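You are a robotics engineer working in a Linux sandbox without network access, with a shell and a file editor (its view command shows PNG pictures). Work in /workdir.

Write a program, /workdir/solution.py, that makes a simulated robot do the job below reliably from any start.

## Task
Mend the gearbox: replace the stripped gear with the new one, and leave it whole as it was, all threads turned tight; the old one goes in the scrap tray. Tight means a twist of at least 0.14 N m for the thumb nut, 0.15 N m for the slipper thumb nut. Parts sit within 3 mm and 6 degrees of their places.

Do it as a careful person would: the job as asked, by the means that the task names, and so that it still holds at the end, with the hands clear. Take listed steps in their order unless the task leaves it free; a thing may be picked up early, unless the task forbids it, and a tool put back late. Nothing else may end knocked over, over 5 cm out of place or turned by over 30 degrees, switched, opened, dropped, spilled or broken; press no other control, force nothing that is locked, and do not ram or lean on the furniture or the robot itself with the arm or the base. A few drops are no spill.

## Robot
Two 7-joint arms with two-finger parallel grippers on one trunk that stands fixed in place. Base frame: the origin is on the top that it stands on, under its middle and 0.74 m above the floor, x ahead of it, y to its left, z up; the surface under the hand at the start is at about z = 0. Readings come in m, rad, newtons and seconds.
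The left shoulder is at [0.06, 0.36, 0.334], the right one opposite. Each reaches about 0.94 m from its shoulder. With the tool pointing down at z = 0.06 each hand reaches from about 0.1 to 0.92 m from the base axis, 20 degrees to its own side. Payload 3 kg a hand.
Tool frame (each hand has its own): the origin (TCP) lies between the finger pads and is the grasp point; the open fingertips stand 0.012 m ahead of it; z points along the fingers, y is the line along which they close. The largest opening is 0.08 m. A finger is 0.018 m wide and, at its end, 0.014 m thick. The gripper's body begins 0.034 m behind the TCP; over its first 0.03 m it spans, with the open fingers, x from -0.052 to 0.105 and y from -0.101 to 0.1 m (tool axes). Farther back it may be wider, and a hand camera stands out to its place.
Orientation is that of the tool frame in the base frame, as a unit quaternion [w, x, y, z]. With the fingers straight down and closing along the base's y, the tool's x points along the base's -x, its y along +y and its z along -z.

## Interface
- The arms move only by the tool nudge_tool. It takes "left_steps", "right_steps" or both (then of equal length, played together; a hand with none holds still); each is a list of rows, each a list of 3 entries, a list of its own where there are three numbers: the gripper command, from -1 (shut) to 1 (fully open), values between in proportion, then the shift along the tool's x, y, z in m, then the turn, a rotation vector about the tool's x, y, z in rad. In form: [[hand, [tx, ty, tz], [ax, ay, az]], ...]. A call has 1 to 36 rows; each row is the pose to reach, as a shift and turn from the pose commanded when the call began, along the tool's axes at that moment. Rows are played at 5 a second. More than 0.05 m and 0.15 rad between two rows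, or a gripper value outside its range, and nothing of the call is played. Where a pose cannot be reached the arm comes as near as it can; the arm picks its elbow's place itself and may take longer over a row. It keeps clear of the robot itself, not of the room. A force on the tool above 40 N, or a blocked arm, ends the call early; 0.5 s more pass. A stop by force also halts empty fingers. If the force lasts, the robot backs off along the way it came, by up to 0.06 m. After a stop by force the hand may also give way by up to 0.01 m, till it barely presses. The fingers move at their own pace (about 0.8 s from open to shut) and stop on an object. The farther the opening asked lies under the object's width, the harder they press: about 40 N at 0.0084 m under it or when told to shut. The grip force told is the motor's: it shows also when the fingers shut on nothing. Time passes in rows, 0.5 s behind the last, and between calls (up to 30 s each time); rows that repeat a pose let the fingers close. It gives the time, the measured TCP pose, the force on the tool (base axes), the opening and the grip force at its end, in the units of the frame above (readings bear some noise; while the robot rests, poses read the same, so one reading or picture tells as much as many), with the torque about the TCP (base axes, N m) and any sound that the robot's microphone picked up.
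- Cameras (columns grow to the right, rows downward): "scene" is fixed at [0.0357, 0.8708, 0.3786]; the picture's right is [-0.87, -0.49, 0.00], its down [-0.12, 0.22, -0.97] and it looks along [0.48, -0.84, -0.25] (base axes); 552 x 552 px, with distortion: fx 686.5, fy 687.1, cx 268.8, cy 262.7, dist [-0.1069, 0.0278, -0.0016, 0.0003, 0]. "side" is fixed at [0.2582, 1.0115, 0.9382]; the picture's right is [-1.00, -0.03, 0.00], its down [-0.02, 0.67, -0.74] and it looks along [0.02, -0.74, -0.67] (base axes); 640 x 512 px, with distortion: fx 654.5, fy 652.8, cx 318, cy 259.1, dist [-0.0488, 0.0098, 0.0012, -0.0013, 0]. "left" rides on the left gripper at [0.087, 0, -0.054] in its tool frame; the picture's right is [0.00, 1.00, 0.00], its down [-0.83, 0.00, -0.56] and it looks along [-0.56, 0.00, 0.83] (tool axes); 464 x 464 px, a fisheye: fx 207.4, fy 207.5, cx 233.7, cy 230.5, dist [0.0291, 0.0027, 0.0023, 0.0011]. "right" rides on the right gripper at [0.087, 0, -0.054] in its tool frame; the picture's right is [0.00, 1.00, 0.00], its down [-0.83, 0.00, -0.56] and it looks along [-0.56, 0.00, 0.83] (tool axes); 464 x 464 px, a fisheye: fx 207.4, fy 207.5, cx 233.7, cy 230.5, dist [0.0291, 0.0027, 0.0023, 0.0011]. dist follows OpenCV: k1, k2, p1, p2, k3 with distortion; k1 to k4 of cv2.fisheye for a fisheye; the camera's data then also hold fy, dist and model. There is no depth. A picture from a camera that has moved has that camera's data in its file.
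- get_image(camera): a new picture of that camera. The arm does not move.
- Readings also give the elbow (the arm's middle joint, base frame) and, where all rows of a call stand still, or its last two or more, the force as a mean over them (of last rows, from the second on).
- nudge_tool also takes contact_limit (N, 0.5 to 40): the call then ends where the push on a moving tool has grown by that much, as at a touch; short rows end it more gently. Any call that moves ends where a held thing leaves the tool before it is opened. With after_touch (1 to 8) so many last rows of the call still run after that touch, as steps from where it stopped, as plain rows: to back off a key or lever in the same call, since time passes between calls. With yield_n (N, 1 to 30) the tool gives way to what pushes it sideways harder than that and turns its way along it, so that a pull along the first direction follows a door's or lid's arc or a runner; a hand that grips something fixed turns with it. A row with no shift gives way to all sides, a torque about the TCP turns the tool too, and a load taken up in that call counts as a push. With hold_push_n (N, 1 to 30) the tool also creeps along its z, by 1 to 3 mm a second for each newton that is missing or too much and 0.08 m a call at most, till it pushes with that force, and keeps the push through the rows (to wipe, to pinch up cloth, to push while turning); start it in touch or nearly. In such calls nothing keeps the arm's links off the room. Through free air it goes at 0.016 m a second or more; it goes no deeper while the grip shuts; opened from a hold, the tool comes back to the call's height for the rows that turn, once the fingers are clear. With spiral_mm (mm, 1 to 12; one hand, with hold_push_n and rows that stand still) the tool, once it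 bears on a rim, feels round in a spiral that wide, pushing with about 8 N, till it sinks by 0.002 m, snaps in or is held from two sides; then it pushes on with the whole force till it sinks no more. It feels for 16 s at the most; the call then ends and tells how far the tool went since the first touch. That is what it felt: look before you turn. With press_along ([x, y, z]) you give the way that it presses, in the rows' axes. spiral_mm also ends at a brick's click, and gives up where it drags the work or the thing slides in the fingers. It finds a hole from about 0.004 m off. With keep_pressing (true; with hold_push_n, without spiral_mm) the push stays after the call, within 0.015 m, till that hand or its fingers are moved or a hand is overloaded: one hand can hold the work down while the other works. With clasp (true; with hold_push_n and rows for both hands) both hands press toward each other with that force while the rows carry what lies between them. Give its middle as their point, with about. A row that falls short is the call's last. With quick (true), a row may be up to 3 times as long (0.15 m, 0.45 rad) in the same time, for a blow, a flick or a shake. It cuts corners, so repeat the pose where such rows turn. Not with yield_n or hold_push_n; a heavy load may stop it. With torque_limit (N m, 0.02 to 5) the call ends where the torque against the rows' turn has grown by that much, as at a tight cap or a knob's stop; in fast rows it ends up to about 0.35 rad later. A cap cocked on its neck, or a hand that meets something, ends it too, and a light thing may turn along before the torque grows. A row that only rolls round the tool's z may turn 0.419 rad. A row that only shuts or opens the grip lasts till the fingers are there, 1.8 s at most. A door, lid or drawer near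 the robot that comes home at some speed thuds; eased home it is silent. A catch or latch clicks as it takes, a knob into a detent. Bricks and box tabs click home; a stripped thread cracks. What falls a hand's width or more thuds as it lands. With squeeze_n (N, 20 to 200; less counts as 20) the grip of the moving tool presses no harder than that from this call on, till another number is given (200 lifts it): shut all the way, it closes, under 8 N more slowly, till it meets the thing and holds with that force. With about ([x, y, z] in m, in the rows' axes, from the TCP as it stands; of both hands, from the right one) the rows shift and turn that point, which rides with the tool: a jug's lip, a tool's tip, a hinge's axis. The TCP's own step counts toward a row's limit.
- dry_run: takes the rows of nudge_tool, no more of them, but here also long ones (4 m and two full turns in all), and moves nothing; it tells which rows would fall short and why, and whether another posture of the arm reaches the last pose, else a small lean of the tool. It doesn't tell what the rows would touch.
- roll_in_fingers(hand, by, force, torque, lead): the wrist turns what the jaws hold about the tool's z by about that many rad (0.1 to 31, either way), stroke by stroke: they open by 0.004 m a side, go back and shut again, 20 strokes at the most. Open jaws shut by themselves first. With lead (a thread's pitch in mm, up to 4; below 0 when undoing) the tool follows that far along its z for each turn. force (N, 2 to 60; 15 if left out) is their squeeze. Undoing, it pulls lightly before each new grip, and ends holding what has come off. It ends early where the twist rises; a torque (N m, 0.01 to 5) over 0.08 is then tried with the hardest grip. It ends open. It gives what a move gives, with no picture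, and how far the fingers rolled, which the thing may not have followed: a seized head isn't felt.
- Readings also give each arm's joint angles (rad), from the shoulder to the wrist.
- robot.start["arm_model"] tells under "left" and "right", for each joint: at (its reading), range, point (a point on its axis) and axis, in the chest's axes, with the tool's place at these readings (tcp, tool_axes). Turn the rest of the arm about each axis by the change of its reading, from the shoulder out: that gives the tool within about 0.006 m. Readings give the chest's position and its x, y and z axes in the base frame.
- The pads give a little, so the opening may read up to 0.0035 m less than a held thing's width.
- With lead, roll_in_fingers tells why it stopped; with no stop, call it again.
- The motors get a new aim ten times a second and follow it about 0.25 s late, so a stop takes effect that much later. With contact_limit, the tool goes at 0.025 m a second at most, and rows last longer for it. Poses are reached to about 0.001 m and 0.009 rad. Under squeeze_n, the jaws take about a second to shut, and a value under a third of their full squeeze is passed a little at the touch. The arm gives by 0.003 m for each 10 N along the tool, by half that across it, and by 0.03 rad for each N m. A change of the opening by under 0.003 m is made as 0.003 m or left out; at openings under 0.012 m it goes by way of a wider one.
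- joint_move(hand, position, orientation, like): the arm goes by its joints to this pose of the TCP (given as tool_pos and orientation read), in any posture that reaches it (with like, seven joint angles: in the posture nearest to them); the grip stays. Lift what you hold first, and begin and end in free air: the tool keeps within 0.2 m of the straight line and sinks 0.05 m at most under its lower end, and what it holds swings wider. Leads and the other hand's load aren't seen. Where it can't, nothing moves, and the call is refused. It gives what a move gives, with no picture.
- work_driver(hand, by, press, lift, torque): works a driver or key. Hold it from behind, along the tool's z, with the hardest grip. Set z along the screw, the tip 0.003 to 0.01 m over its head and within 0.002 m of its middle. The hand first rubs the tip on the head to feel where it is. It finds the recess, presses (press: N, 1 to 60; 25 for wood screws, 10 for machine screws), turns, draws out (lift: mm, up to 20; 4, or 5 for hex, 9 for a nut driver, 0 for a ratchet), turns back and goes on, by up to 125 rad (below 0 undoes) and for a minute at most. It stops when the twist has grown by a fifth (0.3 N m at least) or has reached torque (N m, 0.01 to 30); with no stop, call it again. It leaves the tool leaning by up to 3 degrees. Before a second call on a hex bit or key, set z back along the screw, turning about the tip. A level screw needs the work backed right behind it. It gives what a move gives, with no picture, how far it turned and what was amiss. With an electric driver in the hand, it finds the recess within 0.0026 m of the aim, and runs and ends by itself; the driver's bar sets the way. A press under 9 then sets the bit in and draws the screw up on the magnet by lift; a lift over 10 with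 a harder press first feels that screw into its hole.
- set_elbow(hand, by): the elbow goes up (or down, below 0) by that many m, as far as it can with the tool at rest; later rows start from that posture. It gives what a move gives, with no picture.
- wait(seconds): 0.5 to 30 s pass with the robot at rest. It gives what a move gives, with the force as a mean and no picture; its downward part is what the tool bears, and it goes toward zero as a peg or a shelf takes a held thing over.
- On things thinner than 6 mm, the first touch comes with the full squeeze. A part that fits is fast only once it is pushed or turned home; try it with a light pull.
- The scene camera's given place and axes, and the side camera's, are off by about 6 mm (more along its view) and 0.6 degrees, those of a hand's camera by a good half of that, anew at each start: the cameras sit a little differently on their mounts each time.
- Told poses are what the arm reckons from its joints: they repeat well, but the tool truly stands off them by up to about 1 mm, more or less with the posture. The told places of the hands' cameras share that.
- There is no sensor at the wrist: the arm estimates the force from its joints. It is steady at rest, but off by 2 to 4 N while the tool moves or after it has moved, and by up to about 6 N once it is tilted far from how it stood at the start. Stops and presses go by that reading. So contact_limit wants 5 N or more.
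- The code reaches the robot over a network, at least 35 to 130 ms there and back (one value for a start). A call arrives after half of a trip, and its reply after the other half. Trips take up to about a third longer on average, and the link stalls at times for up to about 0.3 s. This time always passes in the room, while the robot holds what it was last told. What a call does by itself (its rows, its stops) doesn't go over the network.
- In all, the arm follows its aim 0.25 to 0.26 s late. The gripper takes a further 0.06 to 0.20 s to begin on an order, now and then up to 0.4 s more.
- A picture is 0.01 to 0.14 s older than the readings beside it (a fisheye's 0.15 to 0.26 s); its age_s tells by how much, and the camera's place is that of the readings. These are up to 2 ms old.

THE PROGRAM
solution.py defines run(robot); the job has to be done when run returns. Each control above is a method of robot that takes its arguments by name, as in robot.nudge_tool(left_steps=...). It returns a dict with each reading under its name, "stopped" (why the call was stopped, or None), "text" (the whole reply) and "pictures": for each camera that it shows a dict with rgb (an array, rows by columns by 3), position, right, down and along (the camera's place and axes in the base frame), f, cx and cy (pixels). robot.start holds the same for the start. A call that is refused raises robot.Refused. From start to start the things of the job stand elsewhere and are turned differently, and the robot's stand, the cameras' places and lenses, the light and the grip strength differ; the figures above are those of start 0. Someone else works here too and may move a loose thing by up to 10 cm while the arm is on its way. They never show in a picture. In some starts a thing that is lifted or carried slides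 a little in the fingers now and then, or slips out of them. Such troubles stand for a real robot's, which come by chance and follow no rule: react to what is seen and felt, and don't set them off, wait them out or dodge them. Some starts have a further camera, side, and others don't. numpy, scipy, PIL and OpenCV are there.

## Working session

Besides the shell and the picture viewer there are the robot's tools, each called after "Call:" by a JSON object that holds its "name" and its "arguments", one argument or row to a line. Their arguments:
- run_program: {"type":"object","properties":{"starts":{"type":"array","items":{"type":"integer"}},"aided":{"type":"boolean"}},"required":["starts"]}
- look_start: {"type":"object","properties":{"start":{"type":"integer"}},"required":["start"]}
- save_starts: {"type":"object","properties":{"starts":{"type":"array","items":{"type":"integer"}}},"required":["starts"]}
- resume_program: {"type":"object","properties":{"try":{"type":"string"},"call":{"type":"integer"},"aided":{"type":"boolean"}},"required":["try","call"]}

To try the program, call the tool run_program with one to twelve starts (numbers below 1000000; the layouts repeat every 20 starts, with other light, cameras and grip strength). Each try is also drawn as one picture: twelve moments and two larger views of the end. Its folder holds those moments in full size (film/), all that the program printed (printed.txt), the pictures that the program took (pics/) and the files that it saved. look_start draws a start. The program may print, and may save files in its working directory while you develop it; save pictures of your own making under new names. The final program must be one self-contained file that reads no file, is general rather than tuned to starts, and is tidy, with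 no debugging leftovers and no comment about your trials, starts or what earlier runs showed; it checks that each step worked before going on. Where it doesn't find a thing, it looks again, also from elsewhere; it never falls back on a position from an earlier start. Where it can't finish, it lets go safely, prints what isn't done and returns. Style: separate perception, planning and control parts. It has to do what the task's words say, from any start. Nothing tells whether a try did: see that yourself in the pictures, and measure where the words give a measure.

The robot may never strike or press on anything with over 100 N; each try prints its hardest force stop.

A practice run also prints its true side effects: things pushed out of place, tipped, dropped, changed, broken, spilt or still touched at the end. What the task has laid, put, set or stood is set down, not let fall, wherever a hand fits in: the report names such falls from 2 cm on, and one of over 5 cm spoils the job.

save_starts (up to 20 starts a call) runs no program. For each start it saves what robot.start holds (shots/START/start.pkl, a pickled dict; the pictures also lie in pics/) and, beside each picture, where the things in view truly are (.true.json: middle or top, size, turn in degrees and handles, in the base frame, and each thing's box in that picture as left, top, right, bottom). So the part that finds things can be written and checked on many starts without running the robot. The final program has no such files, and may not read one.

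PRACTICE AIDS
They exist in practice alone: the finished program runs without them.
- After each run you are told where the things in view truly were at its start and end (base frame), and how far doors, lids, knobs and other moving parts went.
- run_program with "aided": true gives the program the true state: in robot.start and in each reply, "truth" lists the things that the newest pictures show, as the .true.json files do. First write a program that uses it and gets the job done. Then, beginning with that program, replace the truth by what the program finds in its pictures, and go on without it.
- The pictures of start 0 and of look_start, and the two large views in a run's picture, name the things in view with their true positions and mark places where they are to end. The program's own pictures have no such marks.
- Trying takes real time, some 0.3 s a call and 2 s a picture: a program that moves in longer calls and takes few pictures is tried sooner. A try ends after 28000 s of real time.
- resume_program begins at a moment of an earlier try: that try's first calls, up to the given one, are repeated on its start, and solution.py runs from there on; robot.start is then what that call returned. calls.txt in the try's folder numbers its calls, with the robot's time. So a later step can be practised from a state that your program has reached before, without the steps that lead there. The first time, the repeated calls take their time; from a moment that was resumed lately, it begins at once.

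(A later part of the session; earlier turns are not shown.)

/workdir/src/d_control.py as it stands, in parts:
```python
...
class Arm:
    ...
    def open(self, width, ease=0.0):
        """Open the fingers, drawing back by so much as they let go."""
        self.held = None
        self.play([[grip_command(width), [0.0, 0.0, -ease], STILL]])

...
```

View /workdir/runs/035_start211/film.png

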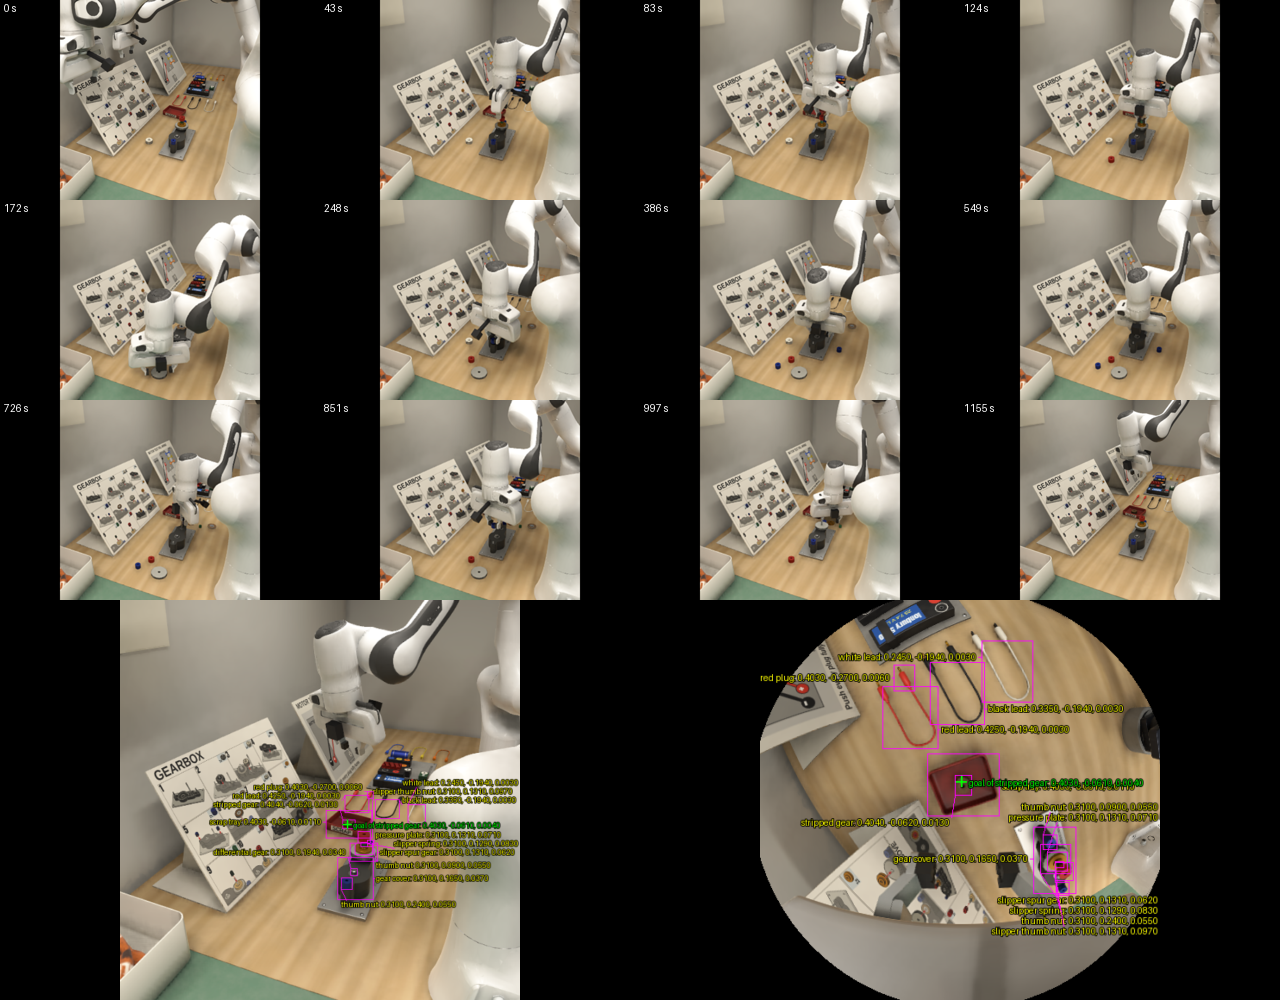

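```bash
cd /workdir && cmp solution.py keep/solution_035.py && echo same && wc -l solution.py && ls runs | tail -15 && for s in 201 203 209 211 200; do echo "== $s"; ls runs/035_start$s | head; cat runs/035_start$s/printed.txt; wc -l runs/035_start$s/calls.txt; ls runs/035_start$s/pics | wc -l; done
```

```text
same
1753 solution.py
034_start128
034_start130
034_start132
035_start200
035_start201
035_start202
035_start203
035_start204
035_start205
035_start206
035_start207
035_start208
035_start209
035_start210
035_start211
== 201
calls.txt
film
film.png
pics
printed.txt
solution.py
The gearbox is mended and the stripped gear is in the scrap tray.
572 runs/035_start201/calls.txt
104
== 203
calls.txt
film
film.png
pics
printed.txt
solution.py
The gearbox is mended and the stripped gear is in the scrap tray.
588 runs/035_start203/calls.txt
126
== 209
calls.txt
film
film.png
pics
printed.txt
solution.py
The gearbox is mended and the stripped gear is in the scrap tray.
588 runs/035_start209/calls.txt
118
== 211
calls.txt
film
film.png
pics
printed.txt
solution.py
The gearbox is mended and the stripped gear is in the scrap tray.
624 runs/035_start211/calls.txt
124
== 200
calls.txt
film
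film.png
pics
printed.txt
solution.py
The gearbox is mended and the stripped gear is in the scrap tray.
513 runs/035_start200/calls.txt
86
```

```bash
cd /workdir && cat src/e_job.py
```

```text
# ======================================================================================
# The job
# ======================================================================================

TRIES = 5
LOOK_HEIGHT = 0.10
RUN_UP = 0.07       # the way along its fingers by which the hand comes to a part that has got away
TIGHT = 0.25        # N m; the task asks for 0.14 and 0.15
FIRM = 35           # N; with this squeeze the fingers slip on a tight nut long before its thread gives
THREAD_TURNS = 6    # of each nut, from its first thread to its seat
BODY_CLEAR = SHAFT_TOP - 0.034      # from this height of the TCP on, the hand's body passes over the shaft
LEFT_PARKING = Aim(np.array([0.48, 0.50, 0.58]), 0.0)
LEFT_POSTURE = [0.87, -0.55, -0.82, 1.74, -0.40, 1.78, 0.04]        # turns its shoulder away from the right hand
MEETING = Aim(np.array([0.44, 0.0, 0.38]), -np.pi / 2, np.pi / 2)    # of the right hand when it passes a part over
MEETING_POSTURE = [0.4, -0.09, 0.0, 2.51, 1.9, 1.3, 0.0]
APART = {"right": Aim(np.array([0.44, -0.26, 0.36]), 0.0), "left": Aim(np.array([0.43, 0.28, 0.35]), 0.0)}
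APART_POSTURE = [0.1, -0.4, 0.0, 2.45, 0.0, 1.1, 0.1]


class Job:
    def __init__(self, robot):
        self.arm, self.left = Arm(robot, "right"), Arm(robot, "left")
        self.stack = gearbox_parts()
        self.old = Part("stripped gear", OLD_GEAR, IDLER_Y, 0.0222, 0.041)
        self.new = Part("new gear", NEW_GEAR, IDLER_Y, 0.0222, 0.041, home=False)
        self.tray = Part("scrap tray", TRAY, 0.0, 0.0, 0.0, home=False)
        self.camera = self.gearbox = self.terrain = self.cover_spot = None

    def steps(self):
        yield "find the gearbox, the new gear and the scrap tray", self.survey
        for part in self.stack:
            yield f"take off the {part.name}", partial(self.transfer, part, self.set_aside)
        yield "put the stripped gear in the scrap tray", partial(self.transfer, self.old, self.scrap)
        for part in [self.new, *reversed(self.stack)]:
            yield f"fit the {part.name}", partial(self.transfer, part, self.fit)
        yield "check the result", self.inspect

    # ---- looking

    def look(self):
        """Take a picture, bring the map up to date, and give the view with the pixels that hide the table."""
        picture = self.arm.picture()
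        self.camera = self.camera or Camera(picture)
        view = View(picture, self.camera, self.arm.pose, self.arm.opening)
        if self.terrain:
            hidden = view.blind | view.silhouette(self.gearbox, ENVELOPE, grow=2)
            if self.arm.held:
                hidden |= view.silhouette(held_pose(self.arm.held, self.arm.aim), self.arm.held.prisms, grow=14)
            self.terrain.update(view, hidden)
        return view

    def look_from(self, aim):
        self.arm.travel(aim, settle=2)
        return self.look()

    def views_round(self, spot):
        """Views of a spot from as many sides as the hand can get to."""
        for aims in circle_aims(self.terrain, spot, self.arm.aim.yaw):
            aim = next(filter(self.arm.route, aims), None)
            if aim is not None:
                yield self.look_from(aim)

    def park_left(self):
        self.left.rise(0.36)
        self.left.travel(LEFT_PARKING)
        self.left.swing_to(LEFT_PARKING.pose, LEFT_POSTURE)

    def survey(self):
        self.arm.rise(0.36)
        self.park_left()
        views = []
        for nudge in (0.0, 0.03, -0.03):
            self.arm.rise(0.3)
            views += [self.look_from(replace(aim, position=aim.position + [0, nudge, abs(nudge)]))
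                      for aim in survey_aims()]
            rough = find_gearbox(views)
            if rough is not None:
                close = calibration_aims(rough)
                self.arm.travel(close[0].at_height(0.3))
                views += [self.look_from(aim) for aim in close]
                self.gearbox = calibrate(self.camera, views, rough)
            if self.gearbox is not None:
                break
        else:
            raise Failure("the gearbox was not found")
        self.terrain = self.arm.terrain = self.left.terrain = Terrain(views, self.gearbox)
        for part in (self.new, self.tray):
            if not any(self.spot(part, view) for view in views):
                self.look_for(part)
        self.cover_spot = held_pose(COVER, self.resting_aim(self.arm, COVER, self.gearbox.yaw + np.pi / 2))

    def spot(self, part, view):
        """Look in this view for a part on the table, first where it was; note its place and say if it is there."""
        hidden = view.blind | view.silhouette(self.gearbox, ENVELOPE, grow=1)
        twins = [p.place for p in self.stack if p.kind is part.kind and p is not part and p.place is not None]

        def plain(seen, likeness, apart):
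            return (seen.likeness > likeness and seen.apart > apart and seen.on_table > 0.4 and seen.seen > 0.7
                    and all(np.linalg.norm(seen.pose.position - twin.position) > 0.012 for twin in twins))

        found = [] if part.place is None else [sight(view, part.kind, part.place, hidden)]
        found = ([s for s in found if plain(s, 0.55, 0.65)]
                 or [s for s in search(view, part.kind, hidden) if plain(s, 0.65, 0.87)])
        if found:
            self.moved(part, found[0].pose)
        return bool(found)

    def moved(self, part, place):
        """Note that a part now rests here, or with None that it has left the table."""
        if part.place is not None:
            self.terrain.mark(part.kind, part.place, False)
        if place is not None:
            self.terrain.mark(part.kind, place, True)
        part.place = place

    def look_for(self, part):
        """Look for a thing that stands on the table, from high up and then from close by."""
        self.arm.rise(0.3)
        high = map(self.look_from, filter(self.arm.route, survey_aims()))
        if not any(self.spot(part, view) for view in chain(high, *map(self.views_round, search_spots(HUB)))):
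            raise Failure(f"the {part.name} was not found")

    def things(self, but):
        """The gearbox as it stands and what rests on the table but this part, each as a pose and prisms."""
        others = [part for part in (*self.stack, self.old, self.new) if part is not but]
        return [(self.gearbox, gearbox_prisms(others)), (self.tray.place, TRAY_SHELL),
                *((part.place, part.kind.prisms) for part in others if part.place is not None)]

    def obstacles(self, part, pose):
        """The same as the hand has to mind them: the tray counts as solid unless the part at this pose lies in it."""
        return self.things(part) + ([] if self.in_tray(pose) else [(self.tray.place, TRAY.prisms)])

    def look_round(self, part, spot):
        """The pose of a part that lies in any way near this spot, or None."""
        self.arm.grip = grip_command(0.08)
        views, seat = list(self.views_round(spot)), self.seat_of(part)
        return None if len(views) < 2 else locate(
            views, part.kind, self.things(part), self.terrain, [(c - 0.17, c + 0.17) for c in spot[:2]],
            [seat] if np.linalg.norm(seat.position[:2] - spot[:2]) < 0.03 else [])

    def find(self, part, spots):
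        """The pose of a part that has got away, seen from right round it if the hand can get there, or None."""
        for spot in spots:
            pose = self.look_round(part, spot)
            if pose is not None:
                far = np.linalg.norm(pose.position[:2] - spot[:2]) > 0.05
                return far and self.look_round(part, pose.position) or pose
        return None

    def seat_of(self, part):
        return self.gearbox.at(y=part.station, z=part.seat)

    def shows_home(self, part, view):
        """Say whether this view shows the part in its place; a nut that sits too high shows off to the side."""
        seat = self.seat_of(part)
        if part.pitch:
            seen = sight(view, part.kind, seat, view.blind)
            return seen.likeness > 0.4 and np.linalg.norm(seen.pose.position - seat.position) < 0.0022
        return Fit(view, part.kind, seat, view.blind).judge(seat).likeness > 0.3

    def in_tray(self, pose):
        inside = (0.03, 0.04, 0.021)
        return pose is not None and (np.abs(self.tray.place.local(pose.at(z=0.008).position)) < inside).all()

    def shows_scrapped(self, view):
        """Say whether this view shows the old gear in the tray."""
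        if not self.spot(self.tray, view):
            return False
        found = [sight(view, OLD_GEAR, self.old.place, view.blind), *search(view, OLD_GEAR, view.blind, TRAY_FLOOR)]
        return any(s.likeness > 0.5 and self.in_tray(s.pose) for s in found)

    # ---- moving parts

    def kept_free(self):
        """The cells that are left free for the hand round the new gear and the tray, and for the cover."""
        wanted = [(self.new.place, NEW_GEAR, 0.018), (self.tray.place, TRAY, 0.004), (self.cover_spot, COVER, 0.0)]
        return sum(self.terrain.plan(pose, kind.prisms, margin)
                   for pose, kind, margin in wanted if pose is not None) > 0

    def resting_aim(self, arm, kind, yaw_now):
        """The best aim within this arm's reach for setting a thing down on the table."""
        return arm.first_in_reach(resting_places(self.terrain, kind, self.gearbox, self.kept_free(), yaw_now, arm.side))

    def transfer(self, part, deliver):
        """Take a part from wherever it is and deliver it; after a mishap, find it again and start over."""
        for mishaps in range(TRIES + 1):
            try:
                self.take_off(part) if part.home else self.pick_up(part)
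                return deliver(part)
            except (Slipped, Blocked):
                if mishaps == TRIES:
                    raise
            self.recover(part, mishaps)
            if part is self.old and self.in_tray(part.place):
                return None

    def close_on(self, kind, aim):
        """Come down over a part, the last of the way by feel."""
        self.arm.move(aim.raised(kind.height + 0.006))
        self.arm.move(aim, step=0.005, contact_limit=10)

    def take_off(self, part):
        kind = part.kind
        aim = grip_aim(kind, self.seat_of(part), self.gearbox.yaw + part.swing[0] if part.pitch else None)
        if part.pitch:
            aim = aim.raised(max(0.0, BODY_CLEAR - aim.position[2]))
        self.arm.grip = grip_command(open_width(kind))
        self.arm.travel(aim)
        self.close_on(kind, aim)
        if part.pitch:
            self.unscrew(part)
        self.arm.take(kind)
        self.arm.move(self.arm.aim.at_height(part.entry + kind.grip_height + 0.008), step=0.004, contact_limit=15)
        part.home = False
        self.arm.rise()

    def pick_up(self, part):
        kind, aim = part.kind, None
        for _ in range(TRIES):
            expected = part.place
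            aim = self.arm.first_in_reach(grasps(self.terrain, kind, expected, self.arm.aim.yaw))
            self.arm.grip = grip_command(open_width(kind))
            self.arm.travel(aim)
            self.arm.move(aim.at_height(LOOK_HEIGHT), settle=2)
            if not self.spot(part, self.look()):
                raise Slipped(f"the {part.name} is not where it was")
            if np.linalg.norm(part.place.position - expected.position) < 0.006:
                break
        else:
            raise Failure(f"the {part.name} does not keep still")
        self.close_on(kind, grip_aim(kind, part.place, None if kind.period else aim.yaw))
        self.arm.take(kind)
        self.moved(part, None)
        self.arm.rise()

    def set_down(self, part, arm, aim):
        kind = arm.held
        arm.move(aim.raised(0.03))
        arm.glide(aim, step=0.005, contact_limit=8)
        if arm.height > aim.position[2] + 0.012:
            raise Blocked(f"something is under the {part.name}")
        arm.open(open_width(kind), ease=0.001)
        self.moved(part, held_pose(kind, aim))
        arm.rise()

    def set_aside(self, part):
        kind = self.arm.held
        if part.kind is COVER:
            self.cover_spot = None
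        for _ in range(TRIES):
            aim = self.resting_aim(self.arm, kind, self.arm.aim.yaw)
            self.look_from(aim)
            taken = self.terrain.loose & (self.terrain.plan(held_pose(kind, aim), kind.prisms, 0.004) > 0)
            if not taken.any() and hand_room(self.terrain.clearance(), aim, open_width(kind)) > 0:
                return self.set_down(part, self.arm, aim)
        raise Failure(f"there is no room for the {part.name}")

    def scrap(self, part):
        for _ in range(TRIES):
            expected = self.tray.place
            aim = self.arm.first_in_reach(tray_aims(self.terrain, part.kind, expected, self.arm.aim.yaw))
            if not self.spot(self.tray, self.look_from(aim)):
                self.look_for(self.tray)
            elif np.linalg.norm(self.tray.place.position - expected.position) < 0.008:
                break
        else:
            raise Failure("the scrap tray does not keep still")
        self.set_down(part, self.arm, grip_aim(part.kind, self.tray.place.at(z=TRAY_FLOOR), aim.yaw))
        if not self.shows_scrapped(self.look()):
            raise Slipped(f"the {part.name} is not in the scrap tray")

    def fit(self, part):
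        kind = part.kind
        home = grip_aim(kind, self.seat_of(part), self.gearbox.yaw + part.swing[1] if part.pitch else None)
        entry = home.at_height(part.entry + kind.grip_height)
        deep_enough = entry.position[2] + 0.002 if part.pitch else home.position[2] + 0.004
        self.arm.travel(home)
        self.arm.move(entry.raised(0.008), step=0.02)
        self.arm.shut(max(FIRM, kind.squeeze))
        for width in (3, 4, 6):
            self.arm.feel_in(6 if part.pitch else 9, width)
            if self.arm.height < deep_enough:
                break
        else:
            raise Blocked(f"the {part.name} does not go home")
        if part.pitch:
            self.screw_down(part, home)
        self.arm.open(open_width(kind))
        part.home = True
        self.arm.rise(settle=2)
        if not self.shows_home(part, self.look()):
            raise Slipped(f"the {part.name} is not in its place")

    # ---- threads

    def unscrew(self, part):
        """Undo the nut between the fingers, stroke by stroke, until it follows a light pull."""
        swing = part.swing[1] - part.swing[0]
        self.arm.take(part.kind, HARDEST)
        self.arm.roll(-swing, part.pitch, loaded=True)
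        for stroke in range(1, int(14 * TURN / swing)):
            if stroke * swing > (THREAD_TURNS - 0.7) * TURN and self.arm.comes_away():
                return
            self.arm.stroke(-swing, part.pitch, part.kind.width + 0.010, HARDEST)
        raise Failure(f"the {part.name} does not come off")

    def start_thread(self, part, home, swing):
        """Turn the nut under a light push and pull at it. One that slides down to its seat instead is upside down."""
        self.arm.roll(swing, hold_push_n=4)
        slid_down = self.arm.height < home.position[2] + 0.002
        if self.arm.comes_away(0.006 if slid_down else 0.0045):
            if slid_down:
                upturned = held_pose(part.kind, self.arm.aim).overturned(part.kind.waist)
                self.turn_over(part, upturned.seen_from(self.arm.command))
            raise Blocked(f"the {part.name} does not take the thread")

    def screw_down(self, part, home):
        """Start the nut on its thread, run it down, and turn on until it stops three strokes in a row."""
        swing, loose = part.swing[1] - part.swing[0], part.kind.width + 0.010
        lowest = max(home.position[2], BODY_CLEAR) + 0.001
        self.start_thread(part, home, swing)
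        turned, stops = swing, 0
        while turned + swing < (THREAD_TURNS - 0.5) * TURN:
            self.arm.stroke(swing, part.pitch * (self.arm.height > lowest), loose, FIRM)
            turned += swing
        while stops < 3:
            if turned > (THREAD_TURNS + 6) * TURN:
                raise Failure(f"the {part.name} does not come tight")
            self.arm.wind_back(home.yaw - self.arm.aim.yaw, loose)
            self.arm.move(home.at_height(lowest))
            self.arm.take(part.kind, FIRM if turned < (THREAD_TURNS + 3) * TURN else HARDEST)
            stops = 0 if self.arm.roll(swing, loaded=True, torque_limit=TIGHT) else stops + 1
            turned += swing

    # ---- mishaps

    def recover(self, part, earlier_mishaps):
        """Free the hand, find the part, and see to it that it is on its post or stands upright on the table.

        A part that is not seen is next felt for at its place in the gearbox.
        """
        tried = []
        for _ in range(2 * TRIES):
            try:
                if self.arm.held:
                    self.set_aside(part)
                self.arm.let_go()
                spots = search_spots((part.place or self.arm.pose).position)
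                self.moved(part, None)
                pose = self.find(part, spots if earlier_mishaps or tried else spots[:1])
                if pose is None and earlier_mishaps > 2:
                    raise Failure(f"the {part.name} has got away and is not to be found")
                part.home = pose is None or self.on_post(part, pose)
                if part.home:
                    return None
                if part is self.old and self.in_tray(pose):
                    return self.moved(part, pose)
                if self.stands_free(part, pose) and (tried or earlier_mishaps < 2):
                    return self.moved(part, Pose.flat(*pose.position[:2], 0.0, pose.yaw))
                self.rescue(part, pose, tried)
            except (Slipped, Blocked):
                continue
        raise Failure(f"the {part.name} could not be set upright")

    def on_post(self, part, pose):
        off = self.seat_of(part).local(pose.position)
        highest = 0.012 if part.pitch else 0.004
        return np.linalg.norm(off[:2]) < 0.004 and pose.lean < 0.17 and -0.004 < off[2] < highest

    def stands_free(self, part, pose):
        """Say whether a part stands upright on the table, clear of the other things and with room for the hand."""
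        kind, place = part.kind, Pose.flat(*pose.position[:2], 0.0, pose.yaw)
        clearance = partial(free_space, things=self.obstacles(part, pose))
        outline = (pose.position + kind.rims @ pose.rotation.T) * [1, 1, 0] + 0.007 * UP
        aim = grasps(self.terrain, kind, place, self.arm.aim.yaw)[0]
        return (pose.lean < 0.17 and abs(pose.position[2]) < 0.0035 and clearance(outline).min() > 0.006
                and hand_room(clearance, aim, open_width(kind)) > 0.001)

    def rescue(self, part, pose, tried):
        """Take a part that lies anyhow, in a way that lets it be put down nearer to upright."""
        upturned = pose.lean > np.pi - 0.17 and abs(pose.position[2] - part.kind.height) < 0.0035
        if upturned:
            pose = Pose(np.array([*pose.position[:2], part.kind.height]), pointing_down(pose.yaw))
        ways = rescue_grips(part.kind, pose, self.obstacles(part, pose), self.terrain.surroundings(), tried)
        aim, kind = next((way for way in ways if self.arm.can_reach(way[0], RUN_UP)), (None, None))
        if aim is None:
            raise Failure(f"the {part.name} lies out of reach")
        tried.append(aim)
        ready = aim.drawn_back(RUN_UP)
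        self.arm.grip = grip_command(open_width(kind))
        self.arm.travel(ready)
        self.arm.move(ready, step=0.005, contact_limit=8)
        self.arm.glide(aim, step=0.0025, contact_limit=8)
        self.arm.shut(kind.squeeze)
        in_hand = pose.seen_from(self.arm.pose)
        self.arm.held = replace(kind, width=self.arm.opening) if self.arm.opening > 0.008 else None
        if not self.arm.glide(ready, step=0.005, contact_limit=15) or not self.arm.held:
            self.arm.held = None
            raise Slipped(f"the {part.name} did not come along")
        if upturned:
            self.turn_over(part, in_hand)

    def turn_over(self, part, in_hand):
        """Pass an upturned part to the left hand, which can put it down the right way up."""
        right, left = self.arm, self.left
        right.travel(Aim(np.array([*HUB, 0.3]), 0.0))
        right.travel(APART["right"])
        right.swing_to(MEETING.pose, MEETING_POSTURE)
        taking, kind = taking_grip(part.kind, in_hand.carried_by(right.pose), right.pose)
        left.open(open_width(kind))
        left.swing_to(taking.at(z=-0.1), MEETING_POSTURE)
        left.advance(0.1, contact_limit=10)
        left.shut(kind.squeeze)
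        if abs(left.opening - kind.width) < 0.004:
            left.held = kind
        releasing = right if left.held else left
        releasing.open(max(releasing.opening, kind.width) + 2 * kind.play)
        left.advance(-0.1)
        for arm in (right, left):
            arm.swing_to(APART[arm.side].pose, APART_POSTURE)
        try:
            if left.held:
                aim = self.resting_aim(left, kind, 0.0)
                left.travel(aim)
                self.set_down(part, left, aim)
        finally:
            left.let_go()
            left.travel(Aim(np.array([*HUB, left.height]), left.aim.yaw))
            self.park_left()

    # ---- the end

    def inspect(self):
        """Look once more at the nuts, which hold all else, and into the tray."""
        views = [self.look_from(aim) for aim in calibration_aims(self.gearbox)[2:]]
        for part in self.stack:
            if part.pitch and not any(self.shows_home(part, view) for view in views):
                raise Failure(f"the {part.name} is not in its place")
        aims = tray_aims(self.terrain, OLD_GEAR, self.tray.place, self.arm.aim.yaw)
        if not any(self.shows_scrapped(self.look_from(aim)) for aim in aims if self.arm.route(aim)):
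            raise Failure("the stripped gear is not seen in the scrap tray")

    def stand_clear(self):
        with suppress(Failure):
            self.arm.let_go()
            self.arm.rise(0.22)


def run(robot):
    job = Job(robot)
    steps = list(job.steps())
    for index, (_, step) in enumerate(steps):
        try:
            step()
        except (Failure, robot.Refused) as trouble:
            print(f"Stopped: {trouble}.")
            print("Not done: " + "; ".join(name for name, _ in steps[index:]) + ".")
            break
    else:
        print("The gearbox is mended and the stripped gear is in the scrap tray.")
    job.stand_clear()
```

```bash
cd /workdir && head -20 runs/035_start201/calls.txt; python3 - <<'E'
import re
for s in (200,201,203,209,211):
    L=[l.split() for l in open(f'runs/035_start{s}/calls.txt')]
    out=[];n=0
    for l in L:
        t=' '.join(l)
        if 'get_image' in t:
            if n: out.append(f'm{n}'); n=0
            out.append('P')
        elif 'joint_move' in t:
            if n: out.append(f'm{n}'); n=0
            out.append('J')
        else: n+=1
    print(s,' '.join(out))
E
ls runs/035_start201/pics | head -8
```

```text
1 1.0 s nudge_tool
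2 1.1 s dry_run
3 2.5 s nudge_tool
4 5.2 s joint_move
5 5.3 s dry_run
6 7.0 s nudge_tool
7 7.0 s get_image
8 7.5 s dry_run
9 9.7 s nudge_tool
10 9.8 s get_image
11 10.1 s dry_run
12 12.3 s nudge_tool
13 12.4 s get_image
14 12.8 s dry_run
15 14.8 s nudge_tool
16 14.9 s get_image
17 16.8 s dry_run
18 17.6 s nudge_tool
19 17.7 s dry_run
20 19.3 s nudge_tool
200 m3 J m2 P m2 P m2 P m2 P m4 P m2 P m2 P m2 P m24 P m14 P m18 P m14 P m22 P m27 P m42 P m14 P m14 P m4 P m5 P m11 P m4 P m12 P m4 P m49 P m4 P m48 P m6 P m11 P m4 P m11 P m4 P m11 P m4 P m11 P m4 P m48 P m2 P m2 P m3 P
201 m3 J m2 P m2 P m2 P m2 P m4 P m2 P m2 P m2 P m24 P m14 P m14 P m16 P m20 P m29 P m41 P m15 P m16 P m4 P m6 P m11 P m4 P m11 P m4 P m80 P m4 P m8 P m3 P m3 P m3 P m3 P m3 P m3 P m3 P m4 P m37 P m6 P m13 P m6 P m13 P m4 P m11 P m4 P m11 P m4 P m37 P m2 P m2 P m5 P
203 m2 J m2 P m2 P m2 P m2 P m4 P m2 P m2 P m2 P m24 P m14 P m14 P m14 P m16 P m29 P m43 P m14 P m14 P m4 P m4 P m11 P m4 P m12 P m4 P m60 P m4 P m36 P m4 P m11 P m4 P m11 P m4 P m4 P m3 P m3 P m3 P m4 P m4 P m3 P m3 P m3 P m4 P m4 P m3 P m3 P m3 P m12 P m7 P m3 P m3 P m3 P m4 P m11 P m4 P m11 P m4 P m36 P m2 P m2 P m3 P
209 m3 J m2 P m2 P m2 P m2 P m4 P m2 P m2 P m2 P m24 P m14 P m14 P m14 P m16 P m27 P m43 P m17 P m16 P m8 P m5 J m4 P m3 P m3 P m3 P m4 P m14 P m4 P m4 P m11 P m4 P m11 P m6 P m50 P m4 P m36 P m4 P m12 J m1 P m6 P m11 P m4 P m11 P m4 P m11 P m4 P m8 P m3 P m3 P m3 P m3 P m3 P m5 P m5 P m4 P m37 P m2 P m2 P m3 P
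211 m4 J m2 P m2 P m2 P m2 P m4 P m2 P m2 P m2 P m24 P m14 P m14 P m14 P m14 P m27 P m42 P m14 P m14 P m4 P m6 P m10 P m3 P m3 P m3 P m3 P m3 P m3 P m3 P m4 P m11 P m4 P m11 P m4 P m10 P m3 P m3 P m3 P m4 P m16 J m1 J m4 J J m13 J m3 P m3 P m3 P m3 P m4 P m64 P m4 P m36 P m4 P m11 P m4 P m11 P m4 P m11 P m4 P m11 P m4 P m37 P m2 P m2 P m3 P
000_left.json
000_left.png
000_right.json
000_right.png
000_scene.json
000_scene.png
000_side.json
000_side.png
```

```bash
cd /workdir && cat src/d_control.py
```

```text
# ======================================================================================
# Control
# ======================================================================================

SHUT = -1.0
STILL = [0.0, 0.0, 0.0]
HARDEST = 200       # N; as a limit of the squeeze it leaves the gripper its full force
SWING_HEIGHT = 0.33     # from which the hand can swing freely over everything


class Slipped(Failure):
    """The part is no longer in the fingers."""


class Blocked(Failure):
    """The hand met something or could not get there."""


def grip_command(opening):
    return float(np.clip(opening / 0.04 - 1, -1, 1))


class Arm:
    """Moves one arm. It keeps track of the commanded pose, from which the robot counts each call's rows."""

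    def __init__(self, robot, side):
        self.robot, self.side = robot, side
        self.reading = robot.start
        self.command = self.pose
        self.grip = grip_command(self.opening)
        self.held = None        # the kind of thing in the fingers
        self.terrain = None     # the map of the table, once there is one

    def read(self, name):
        return np.array(self.reading[f"{self.side}_{name}"], float)

    @property
    def opening(self):
        return float(self.read("opening"))

    @property
    def pose(self):
        w, x, y, z = self.read("orientation")
        return Pose(self.read("tool_pos"), Rotation.from_quat([x, y, z, w]).as_matrix())

    @property
    def height(self):
        return self.read("tool_pos")[2]

    @property
    def aim(self):
        """The commanded pose, with the yaw unwrapped by the last joint's angle."""
        last_joint = -MIRROR[self.side] * self.read("joint angles")[6]
        roughly = bearing(self.command.position, self.side) + last_joint
        yaw = roughly + wrap(self.command.yaw - roughly)
        lean = pointing_down(yaw).T @ self.command.rotation
        return Aim(self.command.position, yaw, np.arctan2(lean[0, 2], lean[2, 2]))

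    def picture(self):
        return self.robot.get_image(camera=self.side)["pictures"][self.side]

    def play(self, rows, loaded=False, **options):
        """Play rows and say whether they ran to their end. A loaded tool stands off its commanded pose."""
        self.reading = self.robot.nudge_tool(**{f"{self.side}_steps": rows}, **options)
        self.grip, shift, turn = rows[-1]
        asked = Pose(self.command.at(*shift).position, self.command.rotation @ Rotation.from_rotvec(turn).as_matrix())
        if self.reading["stopped"] or "hold_push_n" in options:
            self.command = self.pose
        elif loaded:
            self.command = asked
        elif np.linalg.norm(asked.position - self.pose.position) > 0.002:
            self.command = self.pose
        else:
            miss = Rotation.from_matrix(asked.rotation.T @ self.pose.rotation).as_rotvec()
            self.command = Pose((asked.position + self.pose.position) / 2,
                                asked.rotation @ Rotation.from_rotvec(miss / 2).as_matrix())
        return not self.reading["stopped"]

    def rows_through(self, aims):
        rows, last = [], np.zeros(3)
        for aim in aims:
            turn = Rotation.from_matrix(self.command.rotation.T @ aim.pose.rotation).as_rotvec()
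            long_way = turn * (1 - TURN / max(np.linalg.norm(turn), 1e-9))
            last = min(turn, long_way, key=lambda t: np.linalg.norm(t - last))
            rows.append([self.grip, self.command.local(aim.pose.position).tolist(), last.tolist()])
        return rows

    def line(self, goal, step, angle, start=None):
        start = start or self.aim
        return between(start, goal, int(max(1, np.ceil(np.linalg.norm(goal.position - start.position) / step),
                                            np.ceil(np.hypot(goal.yaw - start.yaw, goal.tilt - start.tilt) / angle))))

    def glide(self, goal, step=0.035, angle=0.135, settle=0, **options):
        """Go straight to the goal and say whether the way was free."""
        while True:
            aims = self.line(goal, step, angle) + [goal] * settle
            free = self.play(self.rows_through(aims[:20]), **options)
            if self.held:
                self.check_hold()
            if not free or len(aims) <= 20:
                return free

    def move(self, goal, **options):
        """Go to the goal, setting out anew where the arm falls short."""
        for _ in range(4):
            if not self.glide(goal, **options):
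                break
            if np.linalg.norm(self.pose.position - goal.position) < 0.0025 and abs(self.aim.yaw - goal.yaw) < 0.05:
                return
            self.command = self.pose
            if np.linalg.norm(self.read("contact_force")) > 12:
                break
        raise Blocked(f"the {self.side} hand did not get to {np.round(goal.position, 3)}")

    def rise(self, height=TRAVEL_HEIGHT, **options):
        """Go straight up. Close by the robot's own parts, most of the way will do."""
        try:
            if self.height < height - 0.003:
                self.move(self.aim.at_height(height), **options)
        except Blocked:
            if self.reading["stopped"] or self.height < height - 0.04:
                raise
        self.untwist()

    def untwist(self):
        """Where the upper arm has crept round toward its stop, turn it back with the hand empty and high up."""
        aim, joints = self.aim, self.read("joint angles").tolist()
        if abs(joints[2]) > 1.4 and not self.held:
            self.glide(aim.at_height(max(self.height, SWING_HEIGHT)))
            with suppress(self.robot.Refused):
                self.swing_to(self.pose, [bearing(aim.position, self.side), 0.0, 0.0, *joints[3:]])
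            self.move(aim, settle=2)

    def route(self, goal, then=()):
        """The corners of a way to over the goal, and on through further aims, that the arm can follow, or None."""
        start, over = (aim.at_height(max(aim.position[2], TRAVEL_HEIGHT)) for aim in (self.aim, goal))
        for way in routes(start, over, self.terrain and self.terrain.clearance()):
            aims = [aim for a, b in zip([self.aim, *way, *then], [*way, *then]) for aim in self.line(b, 1.0, 1.0, a)]
            if "fall short" not in self.robot.dry_run(**{f"{self.side}_steps": self.rows_through(aims)})["text"]:
                return way
        return None

    def can_reach(self, goal, run_up=0.0):
        """Say whether the hand can get to the goal and away again, going this far along its fingers."""
        ready = goal.drawn_back(run_up)
        return self.route(ready, then=(ready, goal, ready, ready.at_height(TRAVEL_HEIGHT))) is not None

    def first_in_reach(self, aims):
        for aim in aims:
            if self.can_reach(aim):
                return aim
        raise Blocked(f"the place is out of the {self.side} hand's reach")

    def travel(self, goal, **options):
        """Go up to the travelling height and across to over the goal."""
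        self.rise()
        way = self.route(goal)
        if way is None:
            raise Blocked(f"there is no way for the {self.side} hand to {np.round(goal.position, 3)}")
        pace = {} if self.held else {"step": 0.06, "angle": 0.3, "quick": True}
        for corner in way:
            self.move(corner, **pace, **options)
        self.untwist()

    def swing_to(self, pose, joints):
        """Go through free air by the joints, and end as near to these angles as the pose allows."""
        x, y, z, w = Rotation.from_matrix(pose.rotation).as_quat()
        self.reading = self.robot.joint_move(hand=self.side, position=pose.position.tolist(),
                                             orientation=[w, x, y, z], like=joints)
        self.command = self.pose

    def advance(self, by, **options):
        """Go along the fingers and say whether the way was free."""
        depths = np.linspace(0, by, int(abs(by) / 0.01) + 2)[1:]
        return self.play([[self.grip, [0.0, 0.0, z], STILL] for z in depths], **options)

    def open(self, width, ease=0.0):
        """Open the fingers, drawing back by so much as they let go."""
        self.held = None
        self.play([[grip_command(width), [0.0, 0.0, -ease], STILL]])

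    def let_go(self):
        """Lower what the hand holds until it rests, open the fingers a little, and draw the hand up."""
        if self.held:
            with suppress(Slipped):
                self.glide(self.aim.at_height(0.0), step=0.005, contact_limit=6)
        if self.grip == SHUT:
            self.open(self.opening + 0.012, ease=0.001)
        self.rise()

    def shut(self, squeeze):
        self.play([[SHUT, STILL, STILL]], loaded=True, squeeze_n=squeeze)

    def take(self, kind, squeeze=None):
        self.shut(squeeze or kind.squeeze)
        self.held = kind
        self.check_hold()

    def check_hold(self):
        """In the air, a part that has only shifted in the fingers still counts as held, to be put down gently."""
        if not -0.0045 < self.opening - self.held.width < 0.003:
            aloft = self.height > SHAFT_TOP + 0.02 and self.opening > 0.008
            self.held = replace(self.held, width=self.opening) if aloft else None
            raise Slipped("the fingers do not hold the part")

    def feel_in(self, push, width):
        """Press straight down, feeling round in a spiral of this width in millimetres where the part catches."""
        self.play([[SHUT, STILL, STILL]] * 10, hold_push_n=push, spiral_mm=width,
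                  press_along=(-UP @ self.command.rotation).tolist())
        self.check_hold()

    @staticmethod
    def roll_rows(grip, start, end, pitch=0.0):
        """Rows that roll the tool from one angle to another, following a thread of this pitch."""
        count = int(np.ceil(abs(end - start) / 0.41))
        return [[grip, [0.0, 0.0, float(pitch * (a - start) / TURN)], [0.0, 0.0, float(a)]]
                for a in np.linspace(start, end, count + 1)[1:]]

    def roll(self, by, pitch=0.0, **options):
        """Roll the tool; a positive angle screws down."""
        return self.play(self.roll_rows(self.grip, 0.0, by, pitch), **options)

    def wind_back(self, swing, opening):
        """Let go and roll back for a stroke of this swing."""
        self.held, loose = None, grip_command(opening)
        self.play([[loose, STILL, STILL], *self.roll_rows(loose, 0.0, -swing)])

    def stroke(self, swing, pitch, opening, squeeze):
        """Let go, roll back, grip again and roll by the swing, in one call."""
        loose = grip_command(opening)
        back = [[loose, STILL, STILL], *self.roll_rows(loose, 0.0, -swing)]
        forth = [[SHUT, STILL, [0.0, 0.0, float(-swing)]], *self.roll_rows(SHUT, -swing, 0.0, pitch)]
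        self.play(back + forth, loaded=True, squeeze_n=squeeze)
        self.check_hold()

    def comes_away(self, pull=0.0035):
        """Pull lightly and say whether the held part follows; if it does not, ease off again."""
        before = self.height
        self.play([[SHUT, [0.0, 0.0, -pull], STILL]] * 2, loaded=True)
        if self.height - before > 0.001:
            return True
        self.play([[SHUT, [0.0, 0.0, pull], STILL]], loaded=True)
        return False
```

```bash
cd /workdir && mkdir -p /tmp/sheets && python3 - <<'E'
import glob,cv2,numpy as np
def sheet(s,lo,hi,name):
    fs=sorted(glob.glob(f'runs/035_start{s}/pics/*_right.png'))
    fs=[f for f in fs if '000_' not in f]
    print(s,len(fs))
    ims=[]
    for i,f in list(enumerate(fs))[lo:hi]:
        im=cv2.imread(f)
        im=cv2.resize(im,(400,400))
        cv2.putText(im,f'{i} {f.split("/")[-1][:3]}',(5,20),0,0.6,(0,255,255),2)
        ims.append(im)
    while len(ims)%4: ims.append(np.zeros_like(ims[0]))
    cv2.imwrite(f'/tmp/sheets/{name}.png',np.vstack([np.hstack(ims[i:i+4]) for i in range(0,len(ims),4)]))
sheet(201,22,34,'a201')
sheet(203,29,49,'a203')
sheet(209,16,24,'a209')
sheet(209,38,46,'b209')
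sheet(211,17,29,'a211')
sheet(211,30,42,'b211')
E
```

```text
201 48
203 59
209 55
209 55
211 58
211 58
```

View /tmp/sheets/a201.png

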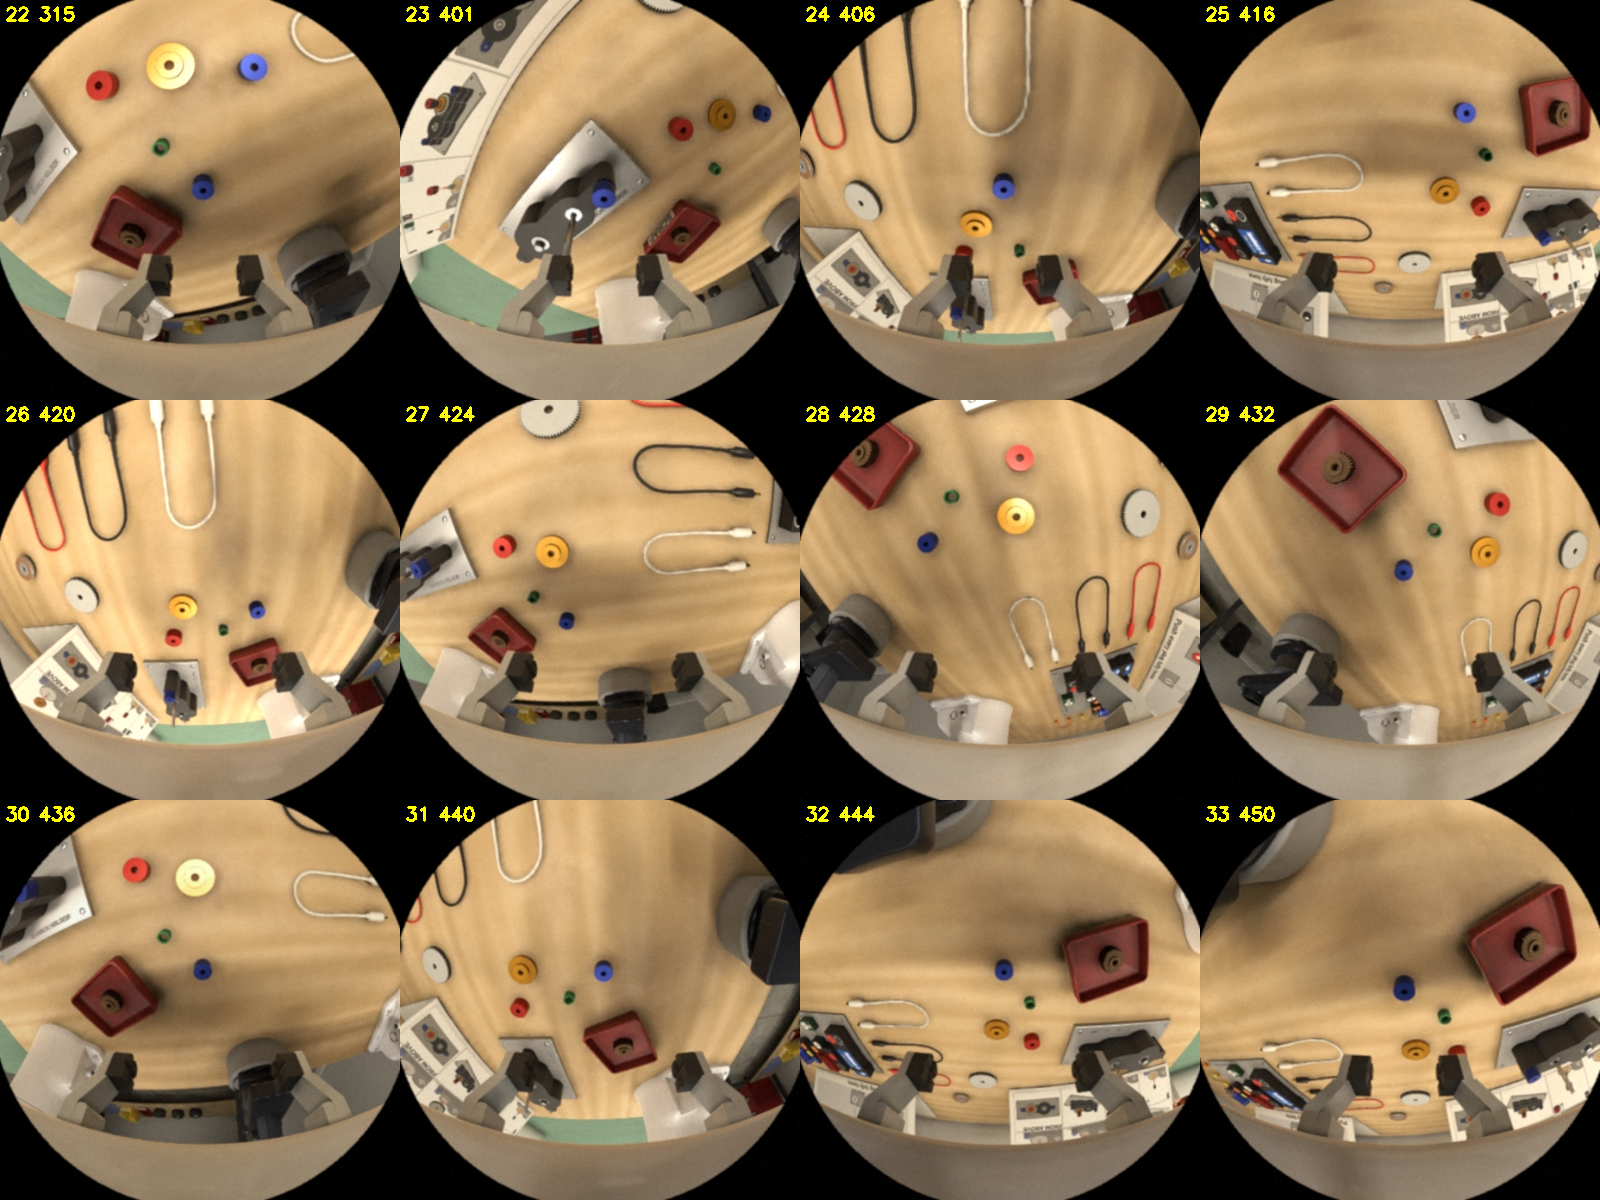

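```bash
cd /workdir && sed -n 388,408p runs/035_start201/calls.txt; grep -n get_image runs/035_start201/calls.txt | sed -n 23,28p
```

```text
388 728.8 s nudge_tool
389 728.9 s get_image
390 729.4 s dry_run
391 729.5 s dry_run
392 731.5 s nudge_tool
393 731.7 s get_image
394 732.2 s dry_run
395 732.4 s dry_run
396 734.5 s nudge_tool
397 734.5 s get_image
398 744.2 s dry_run
399 744.4 s dry_run
400 746.0 s nudge_tool
401 747.4 s nudge_tool
402 747.5 s get_image
403 749.1 s nudge_tool
404 750.5 s nudge_tool
405 752.3 s nudge_tool
406 753.7 s nudge_tool
407 753.9 s dry_run
408 758.5 s nudge_tool
274:274 515.4 s get_image
355:355 692.3 s get_image
360:360 696.1 s get_image
369:369 707.2 s get_image
373:373 709.8 s get_image
377:377 712.5 s get_image
```

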